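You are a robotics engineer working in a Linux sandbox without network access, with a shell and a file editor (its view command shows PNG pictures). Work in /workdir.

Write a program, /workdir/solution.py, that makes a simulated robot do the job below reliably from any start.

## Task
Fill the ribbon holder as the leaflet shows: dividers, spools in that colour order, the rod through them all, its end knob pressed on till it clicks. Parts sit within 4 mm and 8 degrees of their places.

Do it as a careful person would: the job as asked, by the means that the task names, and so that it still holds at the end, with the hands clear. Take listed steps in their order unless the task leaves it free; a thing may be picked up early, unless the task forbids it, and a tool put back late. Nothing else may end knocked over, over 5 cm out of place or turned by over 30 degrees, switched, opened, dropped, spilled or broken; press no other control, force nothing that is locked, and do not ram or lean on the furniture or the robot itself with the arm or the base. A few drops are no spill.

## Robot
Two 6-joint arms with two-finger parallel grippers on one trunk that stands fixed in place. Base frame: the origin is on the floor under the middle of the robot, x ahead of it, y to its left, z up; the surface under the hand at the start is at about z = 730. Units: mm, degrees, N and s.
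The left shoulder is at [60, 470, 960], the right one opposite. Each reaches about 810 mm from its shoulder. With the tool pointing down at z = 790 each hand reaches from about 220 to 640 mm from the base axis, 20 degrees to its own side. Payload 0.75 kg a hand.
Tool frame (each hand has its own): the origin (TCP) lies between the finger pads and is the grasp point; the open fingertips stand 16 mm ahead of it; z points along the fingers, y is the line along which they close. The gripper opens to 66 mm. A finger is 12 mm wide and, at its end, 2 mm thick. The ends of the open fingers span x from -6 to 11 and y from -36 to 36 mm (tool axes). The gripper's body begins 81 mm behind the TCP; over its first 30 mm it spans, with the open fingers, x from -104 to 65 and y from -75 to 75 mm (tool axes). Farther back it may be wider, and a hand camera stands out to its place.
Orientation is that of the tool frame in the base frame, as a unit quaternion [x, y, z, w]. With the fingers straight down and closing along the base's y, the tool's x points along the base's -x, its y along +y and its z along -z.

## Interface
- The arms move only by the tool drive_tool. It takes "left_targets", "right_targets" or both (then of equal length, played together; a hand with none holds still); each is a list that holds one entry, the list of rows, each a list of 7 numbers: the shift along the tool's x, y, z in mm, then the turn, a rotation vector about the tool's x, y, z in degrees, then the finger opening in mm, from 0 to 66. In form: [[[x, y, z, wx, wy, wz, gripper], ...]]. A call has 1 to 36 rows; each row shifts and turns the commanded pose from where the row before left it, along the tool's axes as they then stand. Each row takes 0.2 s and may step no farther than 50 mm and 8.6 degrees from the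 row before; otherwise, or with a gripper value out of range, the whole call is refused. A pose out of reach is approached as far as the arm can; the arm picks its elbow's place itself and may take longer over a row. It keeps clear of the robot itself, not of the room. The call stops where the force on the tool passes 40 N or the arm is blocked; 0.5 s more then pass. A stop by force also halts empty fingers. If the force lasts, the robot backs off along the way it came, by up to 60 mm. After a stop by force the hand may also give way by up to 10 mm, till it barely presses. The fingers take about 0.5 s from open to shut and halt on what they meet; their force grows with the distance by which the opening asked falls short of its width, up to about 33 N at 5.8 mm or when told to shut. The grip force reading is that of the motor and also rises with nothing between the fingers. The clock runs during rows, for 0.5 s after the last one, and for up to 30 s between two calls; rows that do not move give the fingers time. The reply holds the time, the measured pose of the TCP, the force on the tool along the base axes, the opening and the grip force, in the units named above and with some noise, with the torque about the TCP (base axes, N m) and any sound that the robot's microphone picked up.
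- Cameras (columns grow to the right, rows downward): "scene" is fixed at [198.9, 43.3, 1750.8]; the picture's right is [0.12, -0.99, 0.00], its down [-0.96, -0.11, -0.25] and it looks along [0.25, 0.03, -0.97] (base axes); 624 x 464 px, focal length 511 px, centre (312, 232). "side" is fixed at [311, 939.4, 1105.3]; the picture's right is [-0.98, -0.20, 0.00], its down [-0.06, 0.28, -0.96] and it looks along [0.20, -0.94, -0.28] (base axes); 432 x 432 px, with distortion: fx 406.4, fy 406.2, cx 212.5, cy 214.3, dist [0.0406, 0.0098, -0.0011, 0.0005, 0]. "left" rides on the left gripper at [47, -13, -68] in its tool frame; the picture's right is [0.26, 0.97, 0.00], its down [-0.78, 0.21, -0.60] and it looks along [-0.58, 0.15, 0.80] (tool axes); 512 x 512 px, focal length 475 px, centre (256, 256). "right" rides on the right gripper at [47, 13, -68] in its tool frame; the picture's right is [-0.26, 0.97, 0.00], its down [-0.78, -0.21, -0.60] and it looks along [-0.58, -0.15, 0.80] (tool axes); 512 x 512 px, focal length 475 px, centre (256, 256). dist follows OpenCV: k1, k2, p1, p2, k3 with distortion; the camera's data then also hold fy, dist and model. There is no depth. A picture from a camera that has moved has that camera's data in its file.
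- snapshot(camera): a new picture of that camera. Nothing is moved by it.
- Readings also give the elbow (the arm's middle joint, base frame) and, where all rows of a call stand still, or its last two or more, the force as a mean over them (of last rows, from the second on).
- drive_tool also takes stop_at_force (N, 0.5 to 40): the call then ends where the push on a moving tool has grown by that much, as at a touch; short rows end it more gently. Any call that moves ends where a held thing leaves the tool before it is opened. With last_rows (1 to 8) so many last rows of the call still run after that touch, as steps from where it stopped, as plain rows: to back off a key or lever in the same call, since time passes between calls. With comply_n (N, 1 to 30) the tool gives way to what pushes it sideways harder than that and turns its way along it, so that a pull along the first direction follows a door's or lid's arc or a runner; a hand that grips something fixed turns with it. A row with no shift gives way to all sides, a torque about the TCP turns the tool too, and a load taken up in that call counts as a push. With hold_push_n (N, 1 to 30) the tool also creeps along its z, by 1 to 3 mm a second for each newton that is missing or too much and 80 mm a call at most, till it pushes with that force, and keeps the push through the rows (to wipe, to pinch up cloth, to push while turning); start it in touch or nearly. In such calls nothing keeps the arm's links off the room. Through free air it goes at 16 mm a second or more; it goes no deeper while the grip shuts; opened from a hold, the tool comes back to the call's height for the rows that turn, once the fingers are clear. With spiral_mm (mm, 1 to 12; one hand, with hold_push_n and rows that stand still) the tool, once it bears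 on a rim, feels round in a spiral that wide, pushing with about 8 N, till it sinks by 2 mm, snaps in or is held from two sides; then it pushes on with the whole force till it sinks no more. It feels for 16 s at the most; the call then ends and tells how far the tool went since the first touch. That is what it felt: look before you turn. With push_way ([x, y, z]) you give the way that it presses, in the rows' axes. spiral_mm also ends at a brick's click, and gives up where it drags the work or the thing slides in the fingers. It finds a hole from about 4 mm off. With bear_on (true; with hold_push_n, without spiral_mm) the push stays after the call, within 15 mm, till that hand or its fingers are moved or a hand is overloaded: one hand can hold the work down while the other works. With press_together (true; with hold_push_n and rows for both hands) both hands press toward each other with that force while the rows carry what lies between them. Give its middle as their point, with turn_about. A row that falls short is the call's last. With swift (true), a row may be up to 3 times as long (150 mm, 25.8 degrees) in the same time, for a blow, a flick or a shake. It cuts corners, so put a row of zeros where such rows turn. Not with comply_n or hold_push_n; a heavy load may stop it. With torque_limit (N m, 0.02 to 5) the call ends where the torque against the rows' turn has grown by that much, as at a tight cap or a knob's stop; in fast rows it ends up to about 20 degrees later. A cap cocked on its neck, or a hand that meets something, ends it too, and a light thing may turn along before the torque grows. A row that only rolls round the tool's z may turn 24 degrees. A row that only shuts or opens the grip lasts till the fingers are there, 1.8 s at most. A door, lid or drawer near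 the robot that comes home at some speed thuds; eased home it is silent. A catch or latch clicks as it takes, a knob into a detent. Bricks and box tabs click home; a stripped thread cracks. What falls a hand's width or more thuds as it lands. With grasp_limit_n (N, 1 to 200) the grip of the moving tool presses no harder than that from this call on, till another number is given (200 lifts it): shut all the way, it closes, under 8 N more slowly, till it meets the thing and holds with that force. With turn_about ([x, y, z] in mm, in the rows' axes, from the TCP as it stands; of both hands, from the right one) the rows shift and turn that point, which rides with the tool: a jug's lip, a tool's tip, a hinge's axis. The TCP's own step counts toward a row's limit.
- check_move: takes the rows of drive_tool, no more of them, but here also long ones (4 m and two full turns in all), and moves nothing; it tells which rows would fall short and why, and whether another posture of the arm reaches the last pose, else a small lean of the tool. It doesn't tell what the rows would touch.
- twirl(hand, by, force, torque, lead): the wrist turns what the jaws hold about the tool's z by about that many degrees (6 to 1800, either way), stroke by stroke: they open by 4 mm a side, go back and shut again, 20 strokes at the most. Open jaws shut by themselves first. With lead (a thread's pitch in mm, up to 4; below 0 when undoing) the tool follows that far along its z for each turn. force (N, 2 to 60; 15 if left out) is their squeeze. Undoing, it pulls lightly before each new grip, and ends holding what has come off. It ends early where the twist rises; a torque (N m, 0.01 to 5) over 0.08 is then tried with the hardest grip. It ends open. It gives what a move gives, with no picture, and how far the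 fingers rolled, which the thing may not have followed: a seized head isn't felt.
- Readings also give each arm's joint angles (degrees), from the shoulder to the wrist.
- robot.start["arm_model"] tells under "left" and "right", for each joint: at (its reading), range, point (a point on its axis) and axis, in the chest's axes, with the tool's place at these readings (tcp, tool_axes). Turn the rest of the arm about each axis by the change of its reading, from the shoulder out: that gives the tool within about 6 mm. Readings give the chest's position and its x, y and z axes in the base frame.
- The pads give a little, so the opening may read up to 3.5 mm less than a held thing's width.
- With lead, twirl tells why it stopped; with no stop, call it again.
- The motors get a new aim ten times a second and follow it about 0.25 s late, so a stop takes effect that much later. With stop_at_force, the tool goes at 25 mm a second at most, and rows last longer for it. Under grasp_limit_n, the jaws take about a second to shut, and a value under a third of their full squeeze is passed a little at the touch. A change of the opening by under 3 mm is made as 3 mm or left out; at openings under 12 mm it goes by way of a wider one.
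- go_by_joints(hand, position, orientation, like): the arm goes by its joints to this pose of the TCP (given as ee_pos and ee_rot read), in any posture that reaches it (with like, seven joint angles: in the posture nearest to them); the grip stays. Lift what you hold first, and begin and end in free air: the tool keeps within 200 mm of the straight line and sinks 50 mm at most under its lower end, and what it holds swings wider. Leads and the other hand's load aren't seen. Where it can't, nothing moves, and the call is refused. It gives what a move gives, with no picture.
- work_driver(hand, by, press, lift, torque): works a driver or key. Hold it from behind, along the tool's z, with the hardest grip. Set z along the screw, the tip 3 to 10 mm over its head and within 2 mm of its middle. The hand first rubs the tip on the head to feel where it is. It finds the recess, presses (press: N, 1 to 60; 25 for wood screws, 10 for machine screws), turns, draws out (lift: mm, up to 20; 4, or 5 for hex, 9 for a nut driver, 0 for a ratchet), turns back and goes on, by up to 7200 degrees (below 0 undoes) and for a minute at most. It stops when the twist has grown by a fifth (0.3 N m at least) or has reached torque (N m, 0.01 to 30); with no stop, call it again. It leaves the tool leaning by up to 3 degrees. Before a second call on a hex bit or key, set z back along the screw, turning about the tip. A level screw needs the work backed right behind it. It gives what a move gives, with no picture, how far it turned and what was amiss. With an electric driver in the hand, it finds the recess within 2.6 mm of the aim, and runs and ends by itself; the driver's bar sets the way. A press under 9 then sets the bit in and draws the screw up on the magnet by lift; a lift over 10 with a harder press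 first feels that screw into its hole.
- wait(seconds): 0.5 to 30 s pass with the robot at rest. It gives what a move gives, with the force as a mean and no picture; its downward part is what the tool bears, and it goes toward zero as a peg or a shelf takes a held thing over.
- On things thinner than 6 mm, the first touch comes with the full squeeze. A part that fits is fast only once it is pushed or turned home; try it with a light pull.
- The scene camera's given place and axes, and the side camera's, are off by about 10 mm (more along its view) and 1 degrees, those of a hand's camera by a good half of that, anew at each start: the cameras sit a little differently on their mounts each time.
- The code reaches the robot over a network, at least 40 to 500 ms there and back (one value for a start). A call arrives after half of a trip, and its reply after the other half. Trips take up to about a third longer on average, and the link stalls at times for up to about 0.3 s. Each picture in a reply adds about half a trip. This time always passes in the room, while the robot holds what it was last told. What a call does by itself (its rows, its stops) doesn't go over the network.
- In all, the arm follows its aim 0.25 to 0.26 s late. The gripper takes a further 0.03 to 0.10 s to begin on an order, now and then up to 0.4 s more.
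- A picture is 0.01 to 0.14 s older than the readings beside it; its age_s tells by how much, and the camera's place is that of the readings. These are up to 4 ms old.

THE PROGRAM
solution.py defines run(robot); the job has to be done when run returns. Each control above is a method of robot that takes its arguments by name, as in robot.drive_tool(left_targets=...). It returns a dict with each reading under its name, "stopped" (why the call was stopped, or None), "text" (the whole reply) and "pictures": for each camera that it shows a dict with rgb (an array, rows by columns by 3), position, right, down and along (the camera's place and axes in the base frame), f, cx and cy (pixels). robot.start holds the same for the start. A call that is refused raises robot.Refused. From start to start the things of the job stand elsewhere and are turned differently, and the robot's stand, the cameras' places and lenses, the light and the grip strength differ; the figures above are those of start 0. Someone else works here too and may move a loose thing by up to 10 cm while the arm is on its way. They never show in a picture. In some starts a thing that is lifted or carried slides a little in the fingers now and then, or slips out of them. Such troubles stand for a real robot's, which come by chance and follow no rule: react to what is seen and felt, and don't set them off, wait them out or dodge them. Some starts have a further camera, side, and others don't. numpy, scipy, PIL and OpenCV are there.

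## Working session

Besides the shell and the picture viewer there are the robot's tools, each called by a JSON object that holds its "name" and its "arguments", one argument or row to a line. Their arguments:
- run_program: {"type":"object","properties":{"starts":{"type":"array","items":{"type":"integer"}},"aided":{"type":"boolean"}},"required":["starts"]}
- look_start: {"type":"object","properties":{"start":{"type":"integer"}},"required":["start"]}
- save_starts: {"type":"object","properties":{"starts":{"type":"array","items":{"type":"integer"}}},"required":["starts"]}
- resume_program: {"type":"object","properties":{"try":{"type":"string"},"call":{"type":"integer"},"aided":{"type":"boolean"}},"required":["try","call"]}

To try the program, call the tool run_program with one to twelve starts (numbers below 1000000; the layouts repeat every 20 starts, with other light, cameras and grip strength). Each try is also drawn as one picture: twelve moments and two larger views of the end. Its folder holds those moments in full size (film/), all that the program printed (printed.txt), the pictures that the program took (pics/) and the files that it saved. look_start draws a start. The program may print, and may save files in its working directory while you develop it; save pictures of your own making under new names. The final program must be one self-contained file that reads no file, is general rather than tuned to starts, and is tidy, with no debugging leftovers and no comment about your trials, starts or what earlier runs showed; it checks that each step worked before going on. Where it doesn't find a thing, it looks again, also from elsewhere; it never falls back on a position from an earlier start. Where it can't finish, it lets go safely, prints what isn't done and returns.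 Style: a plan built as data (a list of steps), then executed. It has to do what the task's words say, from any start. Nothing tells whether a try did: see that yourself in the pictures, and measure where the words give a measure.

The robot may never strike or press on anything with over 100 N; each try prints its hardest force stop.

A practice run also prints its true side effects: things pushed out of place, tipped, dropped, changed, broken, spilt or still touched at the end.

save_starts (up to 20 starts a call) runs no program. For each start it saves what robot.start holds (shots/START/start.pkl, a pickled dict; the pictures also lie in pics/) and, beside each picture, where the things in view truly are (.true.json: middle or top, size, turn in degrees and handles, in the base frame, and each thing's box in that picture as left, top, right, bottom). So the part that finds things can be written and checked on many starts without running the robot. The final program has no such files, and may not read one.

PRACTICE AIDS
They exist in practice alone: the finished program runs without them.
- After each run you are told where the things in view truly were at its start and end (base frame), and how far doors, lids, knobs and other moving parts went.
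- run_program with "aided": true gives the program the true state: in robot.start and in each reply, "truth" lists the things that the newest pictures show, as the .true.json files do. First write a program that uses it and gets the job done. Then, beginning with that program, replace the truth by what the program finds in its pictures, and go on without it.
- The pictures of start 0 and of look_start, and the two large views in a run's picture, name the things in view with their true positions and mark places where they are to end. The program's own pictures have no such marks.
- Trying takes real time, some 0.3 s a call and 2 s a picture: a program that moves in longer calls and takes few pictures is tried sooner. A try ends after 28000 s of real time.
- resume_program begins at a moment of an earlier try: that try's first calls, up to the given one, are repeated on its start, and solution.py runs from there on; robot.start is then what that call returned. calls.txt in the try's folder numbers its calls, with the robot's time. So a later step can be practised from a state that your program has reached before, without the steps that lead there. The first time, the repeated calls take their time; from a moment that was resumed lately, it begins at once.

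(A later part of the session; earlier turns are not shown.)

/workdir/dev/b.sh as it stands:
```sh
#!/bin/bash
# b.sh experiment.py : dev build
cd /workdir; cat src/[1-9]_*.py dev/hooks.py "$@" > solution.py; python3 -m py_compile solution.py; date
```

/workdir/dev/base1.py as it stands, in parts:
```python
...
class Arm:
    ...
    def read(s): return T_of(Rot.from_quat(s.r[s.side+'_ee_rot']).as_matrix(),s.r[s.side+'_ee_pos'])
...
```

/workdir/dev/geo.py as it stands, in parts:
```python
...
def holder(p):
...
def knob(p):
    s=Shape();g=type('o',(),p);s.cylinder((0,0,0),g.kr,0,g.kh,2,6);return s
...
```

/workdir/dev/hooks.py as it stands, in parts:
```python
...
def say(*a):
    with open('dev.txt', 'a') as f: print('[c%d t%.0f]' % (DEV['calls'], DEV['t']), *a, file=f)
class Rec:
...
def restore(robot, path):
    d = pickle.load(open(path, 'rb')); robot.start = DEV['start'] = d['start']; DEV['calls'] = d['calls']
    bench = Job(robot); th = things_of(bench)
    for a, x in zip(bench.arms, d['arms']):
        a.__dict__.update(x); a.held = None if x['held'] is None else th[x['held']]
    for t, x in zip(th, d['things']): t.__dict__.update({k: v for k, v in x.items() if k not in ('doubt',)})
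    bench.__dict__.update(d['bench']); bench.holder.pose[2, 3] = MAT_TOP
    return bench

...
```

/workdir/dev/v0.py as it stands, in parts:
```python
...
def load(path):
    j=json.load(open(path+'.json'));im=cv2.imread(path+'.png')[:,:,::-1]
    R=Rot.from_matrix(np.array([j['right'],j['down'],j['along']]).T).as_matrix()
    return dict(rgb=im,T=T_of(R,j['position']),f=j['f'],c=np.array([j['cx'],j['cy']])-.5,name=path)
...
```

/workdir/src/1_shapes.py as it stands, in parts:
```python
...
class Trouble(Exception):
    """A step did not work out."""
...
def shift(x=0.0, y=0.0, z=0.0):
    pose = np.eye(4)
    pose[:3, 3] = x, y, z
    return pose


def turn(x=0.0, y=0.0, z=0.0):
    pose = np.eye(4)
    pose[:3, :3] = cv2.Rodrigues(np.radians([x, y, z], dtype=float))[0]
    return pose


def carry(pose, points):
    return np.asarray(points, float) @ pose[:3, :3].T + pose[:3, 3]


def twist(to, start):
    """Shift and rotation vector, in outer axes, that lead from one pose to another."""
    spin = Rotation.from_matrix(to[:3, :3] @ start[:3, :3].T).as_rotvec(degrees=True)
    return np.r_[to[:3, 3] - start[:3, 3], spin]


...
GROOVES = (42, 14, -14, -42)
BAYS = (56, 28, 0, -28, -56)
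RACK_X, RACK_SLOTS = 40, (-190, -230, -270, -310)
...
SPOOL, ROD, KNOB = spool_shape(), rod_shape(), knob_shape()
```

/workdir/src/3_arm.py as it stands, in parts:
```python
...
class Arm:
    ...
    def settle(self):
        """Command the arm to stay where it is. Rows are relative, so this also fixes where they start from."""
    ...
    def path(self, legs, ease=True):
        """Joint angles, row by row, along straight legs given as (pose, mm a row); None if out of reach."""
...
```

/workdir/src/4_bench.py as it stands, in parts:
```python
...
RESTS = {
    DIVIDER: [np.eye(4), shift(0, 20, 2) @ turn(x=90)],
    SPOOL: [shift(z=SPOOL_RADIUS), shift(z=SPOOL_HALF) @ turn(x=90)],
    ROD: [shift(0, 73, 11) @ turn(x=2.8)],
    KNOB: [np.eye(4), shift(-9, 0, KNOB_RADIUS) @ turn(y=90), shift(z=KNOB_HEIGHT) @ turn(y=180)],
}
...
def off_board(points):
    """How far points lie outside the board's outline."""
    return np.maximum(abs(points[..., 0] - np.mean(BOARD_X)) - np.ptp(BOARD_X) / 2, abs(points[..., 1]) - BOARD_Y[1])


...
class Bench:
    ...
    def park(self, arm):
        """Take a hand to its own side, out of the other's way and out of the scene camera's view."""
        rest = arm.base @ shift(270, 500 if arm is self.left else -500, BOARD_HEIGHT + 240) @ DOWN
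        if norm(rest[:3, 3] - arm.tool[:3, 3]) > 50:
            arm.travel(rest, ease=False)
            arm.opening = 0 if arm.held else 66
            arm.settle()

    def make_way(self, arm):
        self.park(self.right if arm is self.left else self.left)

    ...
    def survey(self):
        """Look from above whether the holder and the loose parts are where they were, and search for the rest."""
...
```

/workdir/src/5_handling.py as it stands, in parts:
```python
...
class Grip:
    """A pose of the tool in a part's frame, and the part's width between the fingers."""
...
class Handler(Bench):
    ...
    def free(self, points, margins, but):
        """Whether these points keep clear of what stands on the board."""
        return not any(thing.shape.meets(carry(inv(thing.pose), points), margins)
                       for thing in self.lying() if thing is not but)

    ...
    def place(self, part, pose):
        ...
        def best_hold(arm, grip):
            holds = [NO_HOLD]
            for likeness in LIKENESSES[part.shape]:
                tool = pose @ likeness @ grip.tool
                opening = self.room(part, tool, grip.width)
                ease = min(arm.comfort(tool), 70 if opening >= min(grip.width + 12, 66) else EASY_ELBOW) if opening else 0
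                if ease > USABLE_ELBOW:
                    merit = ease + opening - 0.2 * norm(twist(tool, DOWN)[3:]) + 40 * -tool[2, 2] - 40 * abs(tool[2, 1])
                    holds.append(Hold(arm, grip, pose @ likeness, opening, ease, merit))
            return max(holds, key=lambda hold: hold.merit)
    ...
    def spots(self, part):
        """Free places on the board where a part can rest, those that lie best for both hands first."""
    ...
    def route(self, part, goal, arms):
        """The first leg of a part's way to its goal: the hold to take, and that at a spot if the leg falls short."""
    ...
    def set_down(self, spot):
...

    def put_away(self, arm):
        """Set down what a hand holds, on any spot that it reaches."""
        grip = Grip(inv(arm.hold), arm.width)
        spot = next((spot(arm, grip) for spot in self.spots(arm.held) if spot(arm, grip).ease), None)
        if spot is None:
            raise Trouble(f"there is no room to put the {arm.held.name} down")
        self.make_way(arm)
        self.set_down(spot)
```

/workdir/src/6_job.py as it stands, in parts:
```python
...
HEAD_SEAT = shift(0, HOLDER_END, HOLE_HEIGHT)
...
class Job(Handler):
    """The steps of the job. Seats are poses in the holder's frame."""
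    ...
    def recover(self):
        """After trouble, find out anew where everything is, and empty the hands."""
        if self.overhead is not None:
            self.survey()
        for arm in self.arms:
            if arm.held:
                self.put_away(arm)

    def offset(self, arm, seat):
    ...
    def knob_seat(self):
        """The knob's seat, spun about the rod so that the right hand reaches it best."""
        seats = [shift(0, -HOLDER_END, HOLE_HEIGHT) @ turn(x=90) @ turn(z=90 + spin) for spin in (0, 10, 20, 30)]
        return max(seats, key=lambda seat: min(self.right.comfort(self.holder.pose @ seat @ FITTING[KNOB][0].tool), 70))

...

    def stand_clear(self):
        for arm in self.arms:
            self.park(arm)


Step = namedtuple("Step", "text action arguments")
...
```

```bash
cd /workdir; python3 - <<'EOF'
p='/workdir/src/4_bench.py';s=open(p).read()
s=s.replace('''            arm.opening = 0 if arm.held else 66
            arm.settle()
''','''            arm.settle()
        if not arm.held:
            arm.opening = 66
''')
open(p,'w').write(s)
p='/workdir/src/6_job.py';s=open(p).read()
s=s.replace('''    def stand_clear(self):
        for arm in self.arms:
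            self.park(arm)
''','''    def stand_clear(self):
        self.empty_hands()
        for arm in self.arms:
            self.park(arm)
''')
s=s.replace('''            self.survey()
        for arm in self.arms:
            if arm.held:
                self.put_away(arm)
''','''            self.survey()
        self.empty_hands()
''')
open(p,'w').write(s)
p='/workdir/src/5_handling.py';s=open(p).read()
a=s.index("    def put_away(self, arm):")
s=s[:a]+'''    def empty_hands(self):
        """Set down what the hands hold, on any spots that they reach."""
        for arm in (arm for arm in self.arms if arm.held):
            grip = Grip(inv(arm.hold), arm.width)
            spot = next((spot(arm, grip) for spot in self.spots(arm.held) if spot(arm, grip).ease), None)
            if spot is None:
                raise Trouble(f"there is no room to put the {arm.held.name} down")
            self.make_way(arm)
            self.set_down(spot)
'''
open(p,'w').write(s)
EOF
cat > dev/plan3.py <<'EOF'
import sys;sys.path.insert(0,'/workdir/dev');from reach import *
def job_for(n):
    T=[]
    for f in glob.glob('/workdir/shots/%d/pics/*.true.json'%n):
        d=json.load(open(f));T+=d if isinstance(d,list) else d.get('things',[])
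    h=[t for t in T if t['name']=='ribbon holder'][0]['centre'];k=[t for t in T if t['name']=='end knob']
    r=R();r.start=pickle.load(open('/workdir/shots/%d/start.pkl'%n,'rb'));b=Job(r)
    for a in b.arms: a.base=shift(-h[0],-h[1],-739)
    for d,y in zip(b.dividers,RACK_SLOTS): d.pose=shift(RACK_X,y)
    for j,s in enumerate(b.spools.values()): s.pose=shift(-110,-95-52*((j*2+n)%5),26.8)
    b.rod.pose=shift(-130,280,18.5);b.knob.pose=shift(k[0]['centre'][0]-h[0],k[0]['centre'][1]-h[1]) if k else shift(-100,50)
    return b,h
def goals(b):
    H=b.holder.pose
    return [(d,H@shift(0,y,8),b.arms) for d,y in zip(b.dividers,GROOVES)]+[(s,H@shift(0,y,34.8),b.arms) for s,y in zip(b.spools.values(),BAYS)]+[(b.rod,H@HEAD_SEAT,[b.left]),(b.knob,H@b.knob_seat(),[b.right])]
def plan(b,p,goal,arms):
    out=[];t=time.time()
    for _ in range(5):
        try: h,spot=b.route(p,goal,arms)
        except Trouble as e: out.append('FAIL');break
        tool=h.pose@h.grip.tool
        out.append('%s w%d o%d l%.0f/%.0f e%.0f'%(h.arm.side[0],h.grip.width,h.opening,np.degrees(np.arccos(-tool[2,2])),np.degrees(np.arccos(-h.grip.tool[2,2])),h.ease))
        if spot is None: break
        p.pose=spot.pose;out.append('>%s'%twist(spot.pose,np.eye(4)).round().astype(int)[[0,1,2,5]])
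    return ' '.join(out)+' %.1fs'%(time.time()-t)
if __name__=='__main__':
    for n in map(int,sys.argv[1:]):
        b,h=job_for(n);print('layout',n,h[:2])
        for p,goal,arms in goals(b):
            print('  ',p.name,plan(b,p,goal,arms));p.pose=goal
EOF
python3 dev/plan3.py 0 1 3 4 > tmp/p1.txt & python3 dev/plan3.py 5 6 10 12 > tmp/p2.txt; wait; cat tmp/p1.txt tmp/p2.txt
```

```text
layout 0 [490.0, 122.0]
   divider 1 r w4 o32 l25/25 e60 >[-178  -50    0    0] l w4 o32 l10/10 e70 0.8s
   divider 2 r w4 o32 l25/25 e70 >[-178  -50    0    0] l w4 o32 l10/10 e70 0.8s
   divider 3 r w4 o32 l25/25 e70 >[-178  -50    0    0] l w4 o32 l10/10 e70 0.8s
   divider 4 r w4 o32 l25/25 e70 >[-178  -50    0    0] l w4 o32 l10/10 e70 0.8s
   red spool l w18 o46 l10/10 e66 0.2s
   orange spool l w18 o46 l50/20 e52 0.8s
   yellow spool r w18 o46 l5/10 e70 >[-178 -125   27    0] l w18 o46 l10/10 e68 2.9s
   green spool l w18 o46 l40/10 e70 0.3s
   purple spool r w18 o46 l5/10 e70 >[-178 -125   27    0] l w18 o46 l15/15 e70 3.2s
   rod l w22 o50 l25/25 e70 0.1s
   knob r w22 o50 l35/35 e57 0.2s
layout 1 [440.0, 172.0]
   divider 1 l w4 o32 l35/35 e51 0.3s
   divider 2 r w4 o32 l10/10 e53 >[-178 -175    0  -60] l w4 o32 l10/10 e70 0.6s
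   divider 3 r w4 o32 l10/10 e66 >[-178 -175    0  -60] l w4 o32 l10/10 e70 0.6s
   divider 4 r w4 o32 l10/10 e70 >[-178 -175    0  -60] l w4 o32 l10/10 e70 0.6s
   red spool l w18 o46 l10/10 e70 0.2s
   orange spool l w18 o46 l40/10 e52 0.3s
   yellow spool l w18 o46 l5/10 e70 0.1s
   green spool l w18 o46 l25/10 e67 0.2s
   purple spool r w18 o46 l5/10 e70 >[-178 -175   27    0] l w18 o46 l10/10 e70 2.7s
   rod l w22 o50 l25/25 e70 0.1s
   knob l w22 o50 l10/10 e70 >[-178 -175    0    0] r w22 o50 l35/35 e70 1.4s
layout 3 [440.0, 22.0]
   divider 1 r w4 o32 l10/10 e70 >[-178  -25    0    0] l w4 o32 l10/10 e70 0.5s
   divider 2 r w4 o32 l35/35 e61 0.3s
   divider 3 r w4 o32 l20/20 e66 0.1s
   divider 4 r w4 o32 l10/10 e70 0.0s
   red spool r w18 o46 l5/10 e70 >[-178  -25   27    0] l w18 o46 l10/10 e70 2.7s
   orange spool l w18 o46 l40/10 e55 0.2s
   yellow spool r w18 o46 l0/30 e70 1.4s
   green spool r w18 o46 l5/20 e70 0.1s
   purple spool r w18 o46 l5/10 e70 0.1s
   rod l w22 o50 l25/25 e69 0.0s
   knob r w22 o50 l35/35 e46 0.1s
layout 4 [540.0, 122.0]
   divider 1 r w4 o32 l45/45 e62 >[-178  -50    0    0] l w4 o32 l10/10 e70 1.1s
   divider 2 r w4 o32 l45/45 e70 >[-178  -50    0    0] l w4 o32 l10/10 e70 1.2s
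   divider 3 r w4 o32 l45/45 e70 >[-178  -50    0    0] l w4 o32 l15/15 e70 1.3s
   divider 4 r w4 o32 l45/45 e65 >[-178  -50    0    0] l w4 o32 l20/20 e70 1.3s
   red spool r w18 o46 l5/10 e70 >[-178 -125   27    0] l w18 o46 l25/10 e70 2.8s
   orange spool l w18 o46 l40/10 e62 0.3s
   yellow spool r w18 o46 l10/10 e70 >[-178 -125   27    0] l w18 o46 l15/15 e63 2.8s
   green spool l w18 o46 l20/20 e64 0.2s
   purple spool l w18 o46 l50/20 e43 1.1s
   rod l w22 o50 l25/25 e70 0.0s
   knob l w22 o50 l10/10 e70 >[-178 -125    0  -20] r w22 o50 l35/35 e70 1.4s
layout 5 [440.0, 122.0]
   divider 1 r w4 o32 l15/15 e63 >[-178  -50    0    0] l w4 o32 l10/10 e70 0.7s
   divider 2 r w4 o32 l15/15 e70 >[-178  -50    0    0] l w4 o32 l10/10 e70 0.6s
   divider 3 r w4 o32 l15/15 e70 >[-178  -50    0    0] l w4 o32 l10/10 e70 0.6s
   divider 4 r w4 o32 l15/15 e70 >[-178  -50    0    0] l w4 o32 l10/10 e70 0.6s
   red spool l w18 o46 l10/10 e70 0.1s
   orange spool l w18 o46 l40/10 e53 0.2s
   yellow spool r w18 o46 l5/10 e70 >[-178 -125   27    0] l w18 o46 l10/10 e70 2.7s
   green spool l w18 o46 l25/10 e68 0.2s
   purple spool r w18 o46 l5/10 e70 >[-178 -125   27    0] l w18 o46 l10/10 e70 2.8s
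   rod l w22 o50 l25/25 e70 0.1s
   knob r w22 o50 l35/35 e70 0.1s
layout 6 [490.0, 72.0]
   divider 1 r w4 o32 l10/10 e56 >[-178  -50    0    0] l w4 o32 l10/10 e70 0.6s
   divider 2 r w4 o32 l10/10 e67 >[-178  -50    0    0] l w4 o32 l10/10 e70 0.6s
   divider 3 r w4 o32 l10/10 e70 >[-178  -50    0    0] l w4 o32 l15/15 e70 0.6s
   divider 4 r w4 o32 l35/35 e52 0.3s
   red spool l w18 o46 l45/15 e50 0.5s
   orange spool r w18 o46 l5/10 e70 >[-178  -75   27    0] l w18 o46 l10/10 e68 2.8s
   yellow spool l w18 o46 l40/10 e70 0.2s
   green spool r w18 o46 l5/10 e70 >[-178  -75   27    0] l w18 o46 l20/20 e70 2.8s
   purple spool r w18 o46 l0/30 e70 1.4s
   rod l w22 o50 l25/25 e70 0.1s
   knob r w22 o50 l35/35 e70 0.2s
layout 10 [440.0, -28.0]
   divider 1 r w4 o32 l25/25 e64 0.2s
   divider 2 r w4 o32 l15/15 e70 0.0s
   divider 3 r w4 o32 l10/10 e70 0.0s
   divider 4 r w4 o32 l10/10 e70 0.0s
   red spool r w18 o46 l5/35 e70 1.7s
   orange spool r w18 o46 l5/20 e70 0.5s
   yellow spool r w18 o46 l5/10 e70 0.2s
   green spool r w18 o46 l5/10 e70 0.1s
   purple spool r w18 o46 l5/10 e70 0.2s
   rod l w22 o50 l25/25 e63 0.1s
   knob r w22 o50 l35/35 e70 0.1s
layout 12 [490.0, 172.0]
   divider 1 r w62 o66 l40/40 e52 >[-178 -175    0  120] l w4 o32 l10/10 e70 1.1s
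   divider 2 r w4 o32 l25/25 e56 >[-178 -175    0  120] l w4 o32 l10/10 e70 0.7s
   divider 3 r w4 o32 l15/15 e57 >[-178 -175    0  120] l w4 o32 l10/10 e70 0.6s
   divider 4 r w4 o32 l10/10 e62 >[-178 -175    0  120] l w4 o32 l10/10 e70 0.6s
   red spool l w18 o46 l40/10 e69 0.2s
   orange spool r w18 o46 l5/10 e70 >[-178 -175   27    0] l w18 o46 l10/10 e68 2.8s
   yellow spool l w18 o46 l10/10 e65 0.2s
   green spool l w18 o46 l50/20 e51 0.8s
   purple spool l w18 o46 l10/10 e70 0.1s
   rod l w22 o50 l25/25 e70 0.1s
   knob l w22 o50 l10/10 e68 >[-178 -175    0    0] r w22 o50 l35/35 e70 1.4s
```

```bash
cd /workdir; sed -i 's/70 if opening >= min(grip.width + 12, 66) else EASY_ELBOW/70 if opening >= grip.width + 12 else EASY_ELBOW/' src/5_handling.py
cat > dev/plan4.py <<'EOF'
import sys;sys.path.insert(0,'/workdir/dev');from plan3 import *
rng=np.random.default_rng(int(sys.argv[1]))
for trial in range(int(sys.argv[2])):
    n=int(rng.integers(20));b,h=job_for(n);G=goals(b);k=int(rng.choice([0,1,3,4,6,8,9,10]))
    for p,goal,_ in G[:k]: p.pose=goal
    p,goal,arms=G[k];home=p.pose[:2,3]
    for _ in range(200):
        rest=int(rng.integers(1,len(RESTS[p.shape]))) if p.shape is not ROD else 0
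        xy=home+rng.normal(0,50,2);ang=rng.uniform(-180,180) if p.shape is not ROD else rng.normal(0,40)
        pose=shift(*xy)@turn(z=ang)@RESTS[p.shape][rest];pts=carry(pose,np.vstack([p.shape.points,p.shape.middle,p.shape.corners]))
        if off_board(pts).max()<0 and b.free(pts,np.full(len(pts),1.),p): break
    p.pose=pose
    print(n,h[:2],p.name,rest,xy.round(),round(ang),'|',plan(b,p,goal,arms),flush=True)
EOF
timeout 550 python3 dev/plan4.py 1 22 > tmp/p1.txt & timeout 550 python3 dev/plan4.py 2 22 > tmp/p2.txt; wait; cat tmp/p1.txt tmp/p2.txt
```

```text
9 [440.0, 172.0] yellow spool 1 [ -45. -201.] 166 | l w53 o66 l45/45 e60 >[-178 -175   27    0] l w18 o46 l10/10 e70 1.0s
1 [440.0, 172.0] purple spool 1 [-184. -309.] 58 | r w53 o66 l40/50 e70 >[-178 -175   27    0] l w18 o46 l10/10 e70 1.5s
5 [440.0, 122.0] divider 2 1 [  71. -103.] -140 | FAIL 0.7s
0 [490.0, 122.0] divider 2 1 [ -38. -222.] -170 | r w41 o66 l0/90 e60 >[-158 -100    2   69] l w62 o66 l40/50 e50 >[-178  -50    0  180] l w4 o32 l10/10 e70 1.8s
2 [490.0, 122.0] red spool 1 [ -17. -247.] 99 | r w53 o66 l30/60 e70 >[-178 -125   27  -60] l w18 o46 l10/10 e70 3.4s
1 [440.0, 172.0] yellow spool 1 [-173.  -69.] -18 | l w53 o66 l40/50 e68 >[-178 -175   27  180] l w18 o46 l10/10 e70 1.1s
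19 [440.0, 172.0] knob 1 [-123.  -25.] 124 | l w22 o50 l10/80 e68 >[-187 -150   11  127] l w22 o50 l40/50 e53 >[-178 -175    0    0] r w22 o50 l35/35 e70 5.7s
19 [440.0, 172.0] red spool 1 [ -19. -333.] 38 | r w53 o65 l50/40 e70 >[-178 -250   27    0] l w18 o46 l25/10 e52 8.4s
18 [440.0, 172.0] red spool 1 [-180. -253.] -48 | r w53 o66 l45/45 e70 >[-178 -200   27  180] l w18 o46 l10/10 e66 6.4s
0 [490.0, 122.0] red spool 1 [-178. -155.] 112 | l w53 o66 l40/50 e70 >[-178 -125   27  180] l w18 o46 l10/10 e68 1.1s
1 [440.0, 172.0] divider 1 1 [  97. -161.] -72 | r w62 o66 l40/50 e50 >[-178 -175    0  120] l w4 o32 l10/10 e70 0.8s
19 [440.0, 172.0] divider 1 1 [ -29. -218.] -36 | r w41 o66 l0/90 e54 >[-158 -150    2   69] l w62 o66 l40/50 e50 >[-178 -175    0  -60] l w4 o32 l10/10 e70 1.6s
16 [540.0, 122.0] divider 2 1 [ -40. -202.] 41 | FAIL 0.7s
7 [490.0, 122.0] red spool 1 [ -51. -249.] 177 | r w53 o66 l40/50 e68 >[-178 -175   27    0] l w18 o46 l25/10 e59 4.8s
0 [490.0, 122.0] red spool 1 [-170. -111.] 65 | l w53 o66 l40/50 e70 >[-178 -125   27  180] l w18 o46 l10/10 e68 1.1s
14 [440.0, 22.0] red spool 1 [ -41. -260.] 150 | r w53 o66 l45/45 e70 >[-178    0   27  180] l w18 o46 l5/10 e70 5.5s
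8 [440.0, 122.0] red spool 1 [ -42. -163.] 95 | r w53 o66 l35/55 e69 >[-178 -125   27  -60] l w18 o46 l10/10 e70 4.4s
3 [440.0, 22.0] yellow spool 1 [ -47. -206.] 155 | r w53 o66 l40/50 e65 >[-178  -25   27    0] l w18 o46 l0/15 e69 0.8s
14 [440.0, 22.0] purple spool 1 [-179.  -90.] -149 | r w53 o66 l40/50 e70 >[-178  -25   27    0] r w18 o46 l10/10 e70 1.3s
17 [490.0, 122.0] divider 4 1 [ -20. -254.] -65 | r w62 o66 l20/70 e50 >[-178   -5    2  127] r w62 o66 l30/60 e50 >[-178 -125    0  -60] l w4 o32 l10/10 e70 2.1s
7 [490.0, 122.0] rod 0 [-101.  293.] -52 | l w22 o50 l22/25 e70 0.0s
13 [440.0, 172.0] yellow spool 1 [ -26. -264.] 134 | r w53 o65 l40/50 e70 >[-178 -175   27    0] l w18 o46 l10/10 e70 1.1s
16 [540.0, 122.0] divider 4 1 [  90. -191.] 96 | FAIL 1.0s
15 [440.0, 172.0] red spool 1 [-152.  -24.] -162 | l w53 o65 l40/50 e68 >[-178 -125   27  180] l w18 o46 l5/10 e70 9.4s
14 [440.0, 22.0] red spool 1 [ -26. -265.] -88 | r w53 o66 l45/45 e70 >[-178    0   27  180] l w18 o46 l5/10 e70 6.4s
1 [440.0, 172.0] yellow spool 1 [ -38. -125.] 138 | l w53 o66 l35/55 e70 >[-178 -175   27  180] l w18 o46 l10/10 e70 1.2s
12 [490.0, 172.0] yellow spool 1 [ -44. -187.] 18 | l w53 o66 l35/55 e68 >[-178 -225   27  180] l w18 o46 l25/10 e59 6.1s
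11 [490.0, 72.0] divider 4 1 [ -28. -272.] -56 | r w41 o66 l0/90 e70 >[-178   -5    2  127] r w62 o66 l30/60 e50 >[-178  -75    0  -60] l w4 o32 l20/20 e70 2.8s
2 [490.0, 122.0] red spool 1 [ -52. -195.] -39 | r w53 o65 l35/55 e63 >[-178 -125   27  -60] l w18 o46 l10/10 e70 4.7s
14 [440.0, 22.0] purple spool 1 [ -31. -169.] 16 | r w53 o66 l40/50 e66 >[-178  -25   27    0] r w18 o46 l10/10 e70 1.1s
0 [490.0, 122.0] divider 4 1 [ -41. -252.] -133 | r w62 o66 l10/80 e50 >[-158 -125    2  -69] l w62 o66 l40/50 e50 >[-178  -50    0  180] l w4 o32 l10/10 e70 1.7s
5 [440.0, 122.0] divider 2 1 [  63. -149.] -16 | r w62 o66 l20/70 e48 >[-178   -5    2  127] r w62 o66 l30/60 e50 >[-178 -125    0  -60] l w4 o32 l10/10 e70 1.5s
14 [440.0, 22.0] divider 4 1 [ -25. -264.] 168 | r w41 o66 l0/90 e70 >[-178   20    2  127] r w62 o66 l35/55 e43 >[-178   25    0    0] r w4 o32 l10/10 e60 3.9s
9 [440.0, 172.0] rod 0 [-179.  271.] -18 | l w22 o50 l22/25 e70 0.0s
9 [440.0, 172.0] divider 2 1 [ -12. -178.] 107 | FAIL 0.6s
14 [440.0, 22.0] knob 1 [-167.  -97.] 83 | l w22 o34 l50/40 e70 >[-178  -25    0   60] r w22 o50 l35/35 e70 0.8s
0 [490.0, 122.0] divider 1 1 [  30. -118.] 122 | FAIL 0.7s
5 [440.0, 122.0] divider 4 1 [ -21. -234.] 138 | r w41 o53 l0/90 e70 >[-158 -100    2   69] l w62 o66 l45/45 e50 >[-178  -50    0    0] l w4 o32 l10/10 e70 1.8s
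13 [440.0, 172.0] yellow spool 1 [-186. -184.] 100 | r w53 o66 l40/50 e70 >[-178 -175   27    0] l w18 o46 l10/10 e70 1.1s
12 [490.0, 172.0] divider 4 1 [  98. -271.] -100 | r w62 o66 l30/60 e42 >[-178 -175    0  -60] l w4 o32 l10/10 e70 0.7s
19 [440.0, 172.0] purple spool 1 [ -47. -136.] 56 | r w53 o66 l40/50 e70 >[-178 -175   27    0] l w18 o46 l10/10 e70 1.2s
15 [440.0, 172.0] red spool 1 [-181.  -88.] -156 | l w53 o65 l40/50 e70 >[-178 -125   27  180] l w18 o46 l5/10 e70 8.5s
4 [540.0, 122.0] yellow spool 1 [ -30. -222.] 90 | r w53 o66 l40/50 e70 >[-178 -100   27    0] l w18 o46 l15/15 e70 7.3s
19 [440.0, 172.0] divider 1 1 [ -44. -208.] -115 | r w62 o66 l10/80 e50 >[-158 -175    2  -69] l w62 o66 l40/50 e50 >[-178 -175    0  -60] l w4 o32 l10/10 e70 1.6s
```

```bash
cd /workdir; cat > dev/full.py <<'EOF'

import traceback
_run = run
def run(robot):
    try: _run(Rec(robot))
    except Exception: say(traceback.format_exc()); print('CRASH', traceback.format_exc()[-300:])
EOF
python3 - <<'EOF'
p='/workdir/dev/hooks.py';s=open(p).read()
s=s.replace("t.__dict__.update({k: v for k, v in x.items() if k not in ('doubt',)})","t.__dict__.update(x)")
open(p,'w').write(s)
EOF
dev/b.sh dev/full.py
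```

```text
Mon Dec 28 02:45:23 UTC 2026
```

{"name": "run_program", "arguments": {
  "starts": [0,5,10,12],
  "aided": true
}}

```text
start 0: the program ran to its end; ended at 691 s after 449 calls; force stops 0; side effects: none; picture: runs/021_start0/film.png
truly, at the start (base frame, mm): ribbon spool middle [380.0, -25.0, 765.0], turned 0.0 degrees; ribbon spool middle [380.0, -181.0, 765.0], turned 0.0 degrees; ribbon spool middle [380.0, -129.0, 765.0], turned 0.0 degrees; ribbon spool middle [380.0, 27.0, 765.0], turned 0.0 degrees; ribbon spool middle [380.0, -77.0, 765.0], turned 0.0 degrees; divider middle [530.0, -68.0, 759.0], turned -90.0 degrees; divider middle [530.0, -108.0, 759.0], turned -90.0 degrees; divider middle [530.0, -148.0, 759.0], turned -90.0 degrees; divider middle [530.0, -188.0, 759.0], turned -90.0 degrees; spool rod middle [360.0, 324.0, 757.0], turned -179.0 degrees; end knob middle [346.0, 133.0, 748.0], turned 7.0 degrees; ribbon work board middle [450.0, 122.0, 744.0], turned -90.0 degrees; ribbon holder middle [490.0, 122.0, 767.0], turned -90.0 degrees
truly, at the end (base frame, mm): ribbon spool middle [489.0, 178.0, 775.0], turned -180.0 degrees; ribbon spool middle [489.0, 149.0, 775.0], turned 0.0 degrees; ribbon spool middle [492.0, 123.0, 775.0], turned -179.0 degrees; ribbon spool middle [490.0, 92.0, 775.0], turned -179.0 degrees; ribbon spool middle [489.0, 67.0, 775.0], turned -178.0 degrees; divider middle [487.0, 164.0, 769.0], turned -89.0 degrees; divider middle [489.0, 135.0, 769.0], turned -89.0 degrees; divider middle [489.0, 108.0, 769.0], turned -89.0 degrees; divider middle [490.0, 79.0, 769.0], turned -89.0 degrees; spool rod middle [488.0, 125.0, 774.0], turned -163.0 degrees; end knob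 middle [490.0, 36.0, 774.0], turned -179.0 degrees; leaf pane middle [446.0, 608.0, 739.0], turned 0.0 degrees; leaf pane middle [444.0, 692.0, 739.0], turned -94.0 degrees; leaf pane middle [552.0, 596.0, 739.0], turned 144.0 degrees; leaf pane middle [545.0, 674.0, 739.0], turned 38.0 degrees
The ribbon holder is filled.

start 5: the program ran to its end; ended at 720 s after 424 calls; force stops 0; side effects: none; picture: runs/021_start5/film.png
truly, at the start (base frame, mm): ribbon spool middle [330.0, -25.0, 765.0], turned 0.0 degrees; ribbon spool middle [330.0, -181.0, 765.0], turned 0.0 degrees; ribbon spool middle [330.0, -129.0, 765.0], turned 0.0 degrees; ribbon spool middle [330.0, 27.0, 765.0], turned 0.0 degrees; ribbon spool middle [330.0, -77.0, 765.0], turned 0.0 degrees; divider middle [480.0, -68.0, 759.0], turned -90.0 degrees; divider middle [480.0, -108.0, 759.0], turned -90.0 degrees; divider middle [480.0, -148.0, 759.0], turned -90.0 degrees; divider middle [480.0, -188.0, 759.0], turned -90.0 degrees; spool rod middle [310.0, 324.0, 757.0], turned -179.0 degrees; end knob middle [384.0, 14.0, 749.0], turned 180.0 degrees; ribbon holder middle [440.0, 122.0, 767.0], turned -90.0 degrees; ribbon work board middle [400.0, 122.0, 744.0], turned -90.0 degrees; ribbon holder leaflet middle [705.0, 8.0, 863.0], turned -93.0 degrees
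truly, at the end (base frame, mm): ribbon spool middle [446.0, 179.0, 775.0], turned 179.0 degrees; ribbon spool middle [444.0, 150.0, 775.0], turned 179.0 degrees; ribbon spool middle [443.0, 122.0, 775.0], turned 0.0 degrees; ribbon spool middle [441.0, 96.0, 775.0], turned 179.0 degrees; ribbon spool middle [441.0, 67.0, 775.0], turned 177.0 degrees; divider middle [444.0, 165.0, 769.0], turned -91.0 degrees; divider middle [443.0, 137.0, 769.0], turned -91.0 degrees; divider middle [443.0, 109.0, 769.0], turned -91.0 degrees; divider middle [442.0, 81.0, 769.0], turned -90.0 degrees; spool rod middle [443.0, 127.0, 774.0], turned -165.0 degrees; end knob middle [442.0, 37.0, 774.0], turned -1.0 degrees; leaf pane middle [396.0, 608.0, 739.0], turned 0.0 degrees; leaf pane middle [393.0, 692.0, 739.0], turned -94.0 degrees; leaf pane middle [501.0, 597.0, 739.0], turned 144.0 degrees; leaf pane middle [494.0, 674.0, 739.0], turned 38.0 degrees
The ribbon holder is filled.

start 10: the program ran to its end; ended at 574 s after 341 calls; force stops 0; side effects: none; picture: runs/021_start10/film.png
truly, at the start (base frame, mm): ribbon spool middle [330.0, -175.0, 765.0], turned 0.0 degrees; ribbon spool middle [330.0, -331.0, 765.0], turned 0.0 degrees; ribbon spool middle [330.0, -279.0, 765.0], turned 0.0 degrees; ribbon spool middle [330.0, -123.0, 765.0], turned 0.0 degrees; ribbon spool middle [330.0, -227.0, 765.0], turned 0.0 degrees; divider middle [480.0, -218.0, 759.0], turned -90.0 degrees; divider middle [480.0, -258.0, 759.0], turned -90.0 degrees; divider middle [480.0, -298.0, 759.0], turned -90.0 degrees; divider middle [480.0, -338.0, 759.0], turned -90.0 degrees; spool rod middle [310.0, 174.0, 757.0], turned -179.0 degrees; end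 knob middle [348.0, -66.0, 748.0], turned 163.0 degrees; ribbon holder middle [440.0, -28.0, 767.0], turned -90.0 degrees; ribbon work board middle [400.0, -28.0, 744.0], turned -90.0 degrees; ribbon holder leaflet middle [717.0, 8.0, 863.0], turned -86.0 degrees
truly, at the end (base frame, mm): ribbon spool middle [450.0, 28.0, 775.0], turned -1.0 degrees; ribbon spool middle [450.0, 1.0, 775.0], turned -1.0 degrees; ribbon spool middle [444.0, -29.0, 775.0], turned -1.0 degrees; ribbon spool middle [445.0, -55.0, 775.0], turned -1.0 degrees; ribbon spool middle [446.0, -84.0, 775.0], turned -1.0 degrees; divider middle [447.0, 15.0, 769.0], turned -91.0 degrees; divider middle [446.0, -14.0, 769.0], turned -91.0 degrees; divider middle [446.0, -42.0, 769.0], turned -91.0 degrees; divider middle [446.0, -69.0, 769.0], turned -91.0 degrees; spool rod middle [446.0, -23.0, 774.0], turned -165.0 degrees; end knob middle [445.0, -113.0, 774.0], turned 179.0 degrees; leaf pane middle [396.0, 458.0, 739.0], turned 0.0 degrees; leaf pane middle [394.0, 542.0, 739.0], turned -94.0 degrees; leaf pane middle [495.0, 524.0, 739.0], turned 38.0 degrees; leaf pane middle [502.0, 446.0, 739.0], turned 144.0 degrees; leaf frame middle [510.0, 708.0, 736.0], turned -90.0 degrees
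Trying to lay the purple spool in its bay: the purple spool slipped out of the fingers.
The ribbon holder is filled.

start 12: the program ran to its end; ended at 965 s after 592 calls; force stops 0; side effects: none; picture: runs/021_start12/film.png
truly, at the start (base frame, mm): ribbon spool middle [380.0, 25.0, 765.0], turned 0.0 degrees; ribbon spool middle [380.0, -131.0, 765.0], turned 0.0 degrees; ribbon spool middle [380.0, -79.0, 765.0], turned 0.0 degrees; ribbon spool middle [380.0, 77.0, 765.0], turned 0.0 degrees; ribbon spool middle [380.0, -27.0, 765.0], turned 0.0 degrees; divider middle [530.0, -18.0, 759.0], turned -90.0 degrees; divider middle [530.0, -58.0, 759.0], turned -90.0 degrees; divider middle [530.0, -98.0, 759.0], turned -90.0 degrees; divider middle [530.0, -138.0, 759.0], turned -90.0 degrees; spool rod middle [360.0, 374.0, 757.0], turned -179.0 degrees; end knob middle [402.0, 276.0, 748.0], turned -127.0 degrees; ribbon work board middle [450.0, 172.0, 744.0], turned -90.0 degrees; ribbon holder middle [490.0, 172.0, 767.0], turned -90.0 degrees
truly, at the end (base frame, mm): ribbon spool middle [497.0, 231.0, 775.0], turned -177.0 degrees; ribbon spool middle [497.0, 204.0, 775.0], turned 3.0 degrees; ribbon spool middle [496.0, 177.0, 775.0], turned -177.0 degrees; ribbon spool middle [500.0, 149.0, 775.0], turned 2.0 degrees; ribbon spool middle [499.0, 120.0, 775.0], turned -177.0 degrees; divider middle [497.0, 218.0, 769.0], turned 93.0 degrees; divider middle [498.0, 190.0, 769.0], turned 93.0 degrees; divider middle [499.0, 162.0, 769.0], turned 93.0 degrees; divider middle [500.0, 134.0, 769.0], turned 93.0 degrees; spool rod middle [498.0, 180.0, 774.0], turned -161.0 degrees; end knob middle [503.0, 90.0, 774.0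], turned 3.0 degrees; leaf pane middle [446.0, 658.0, 739.0], turned 0.0 degrees; leaf pane middle [444.0, 742.0, 739.0], turned -94.0 degrees; leaf pane middle [552.0, 646.0, 739.0], turned 144.0 degrees; ribbon work board middle [450.0, 172.0, 744.0], turned -90.0 degrees
Trying to press the knob on till it clicks: the knob is not where it was expected.
Trying to press the knob on till it clicks: the knob did not click.
The ribbon holder is filled.
```

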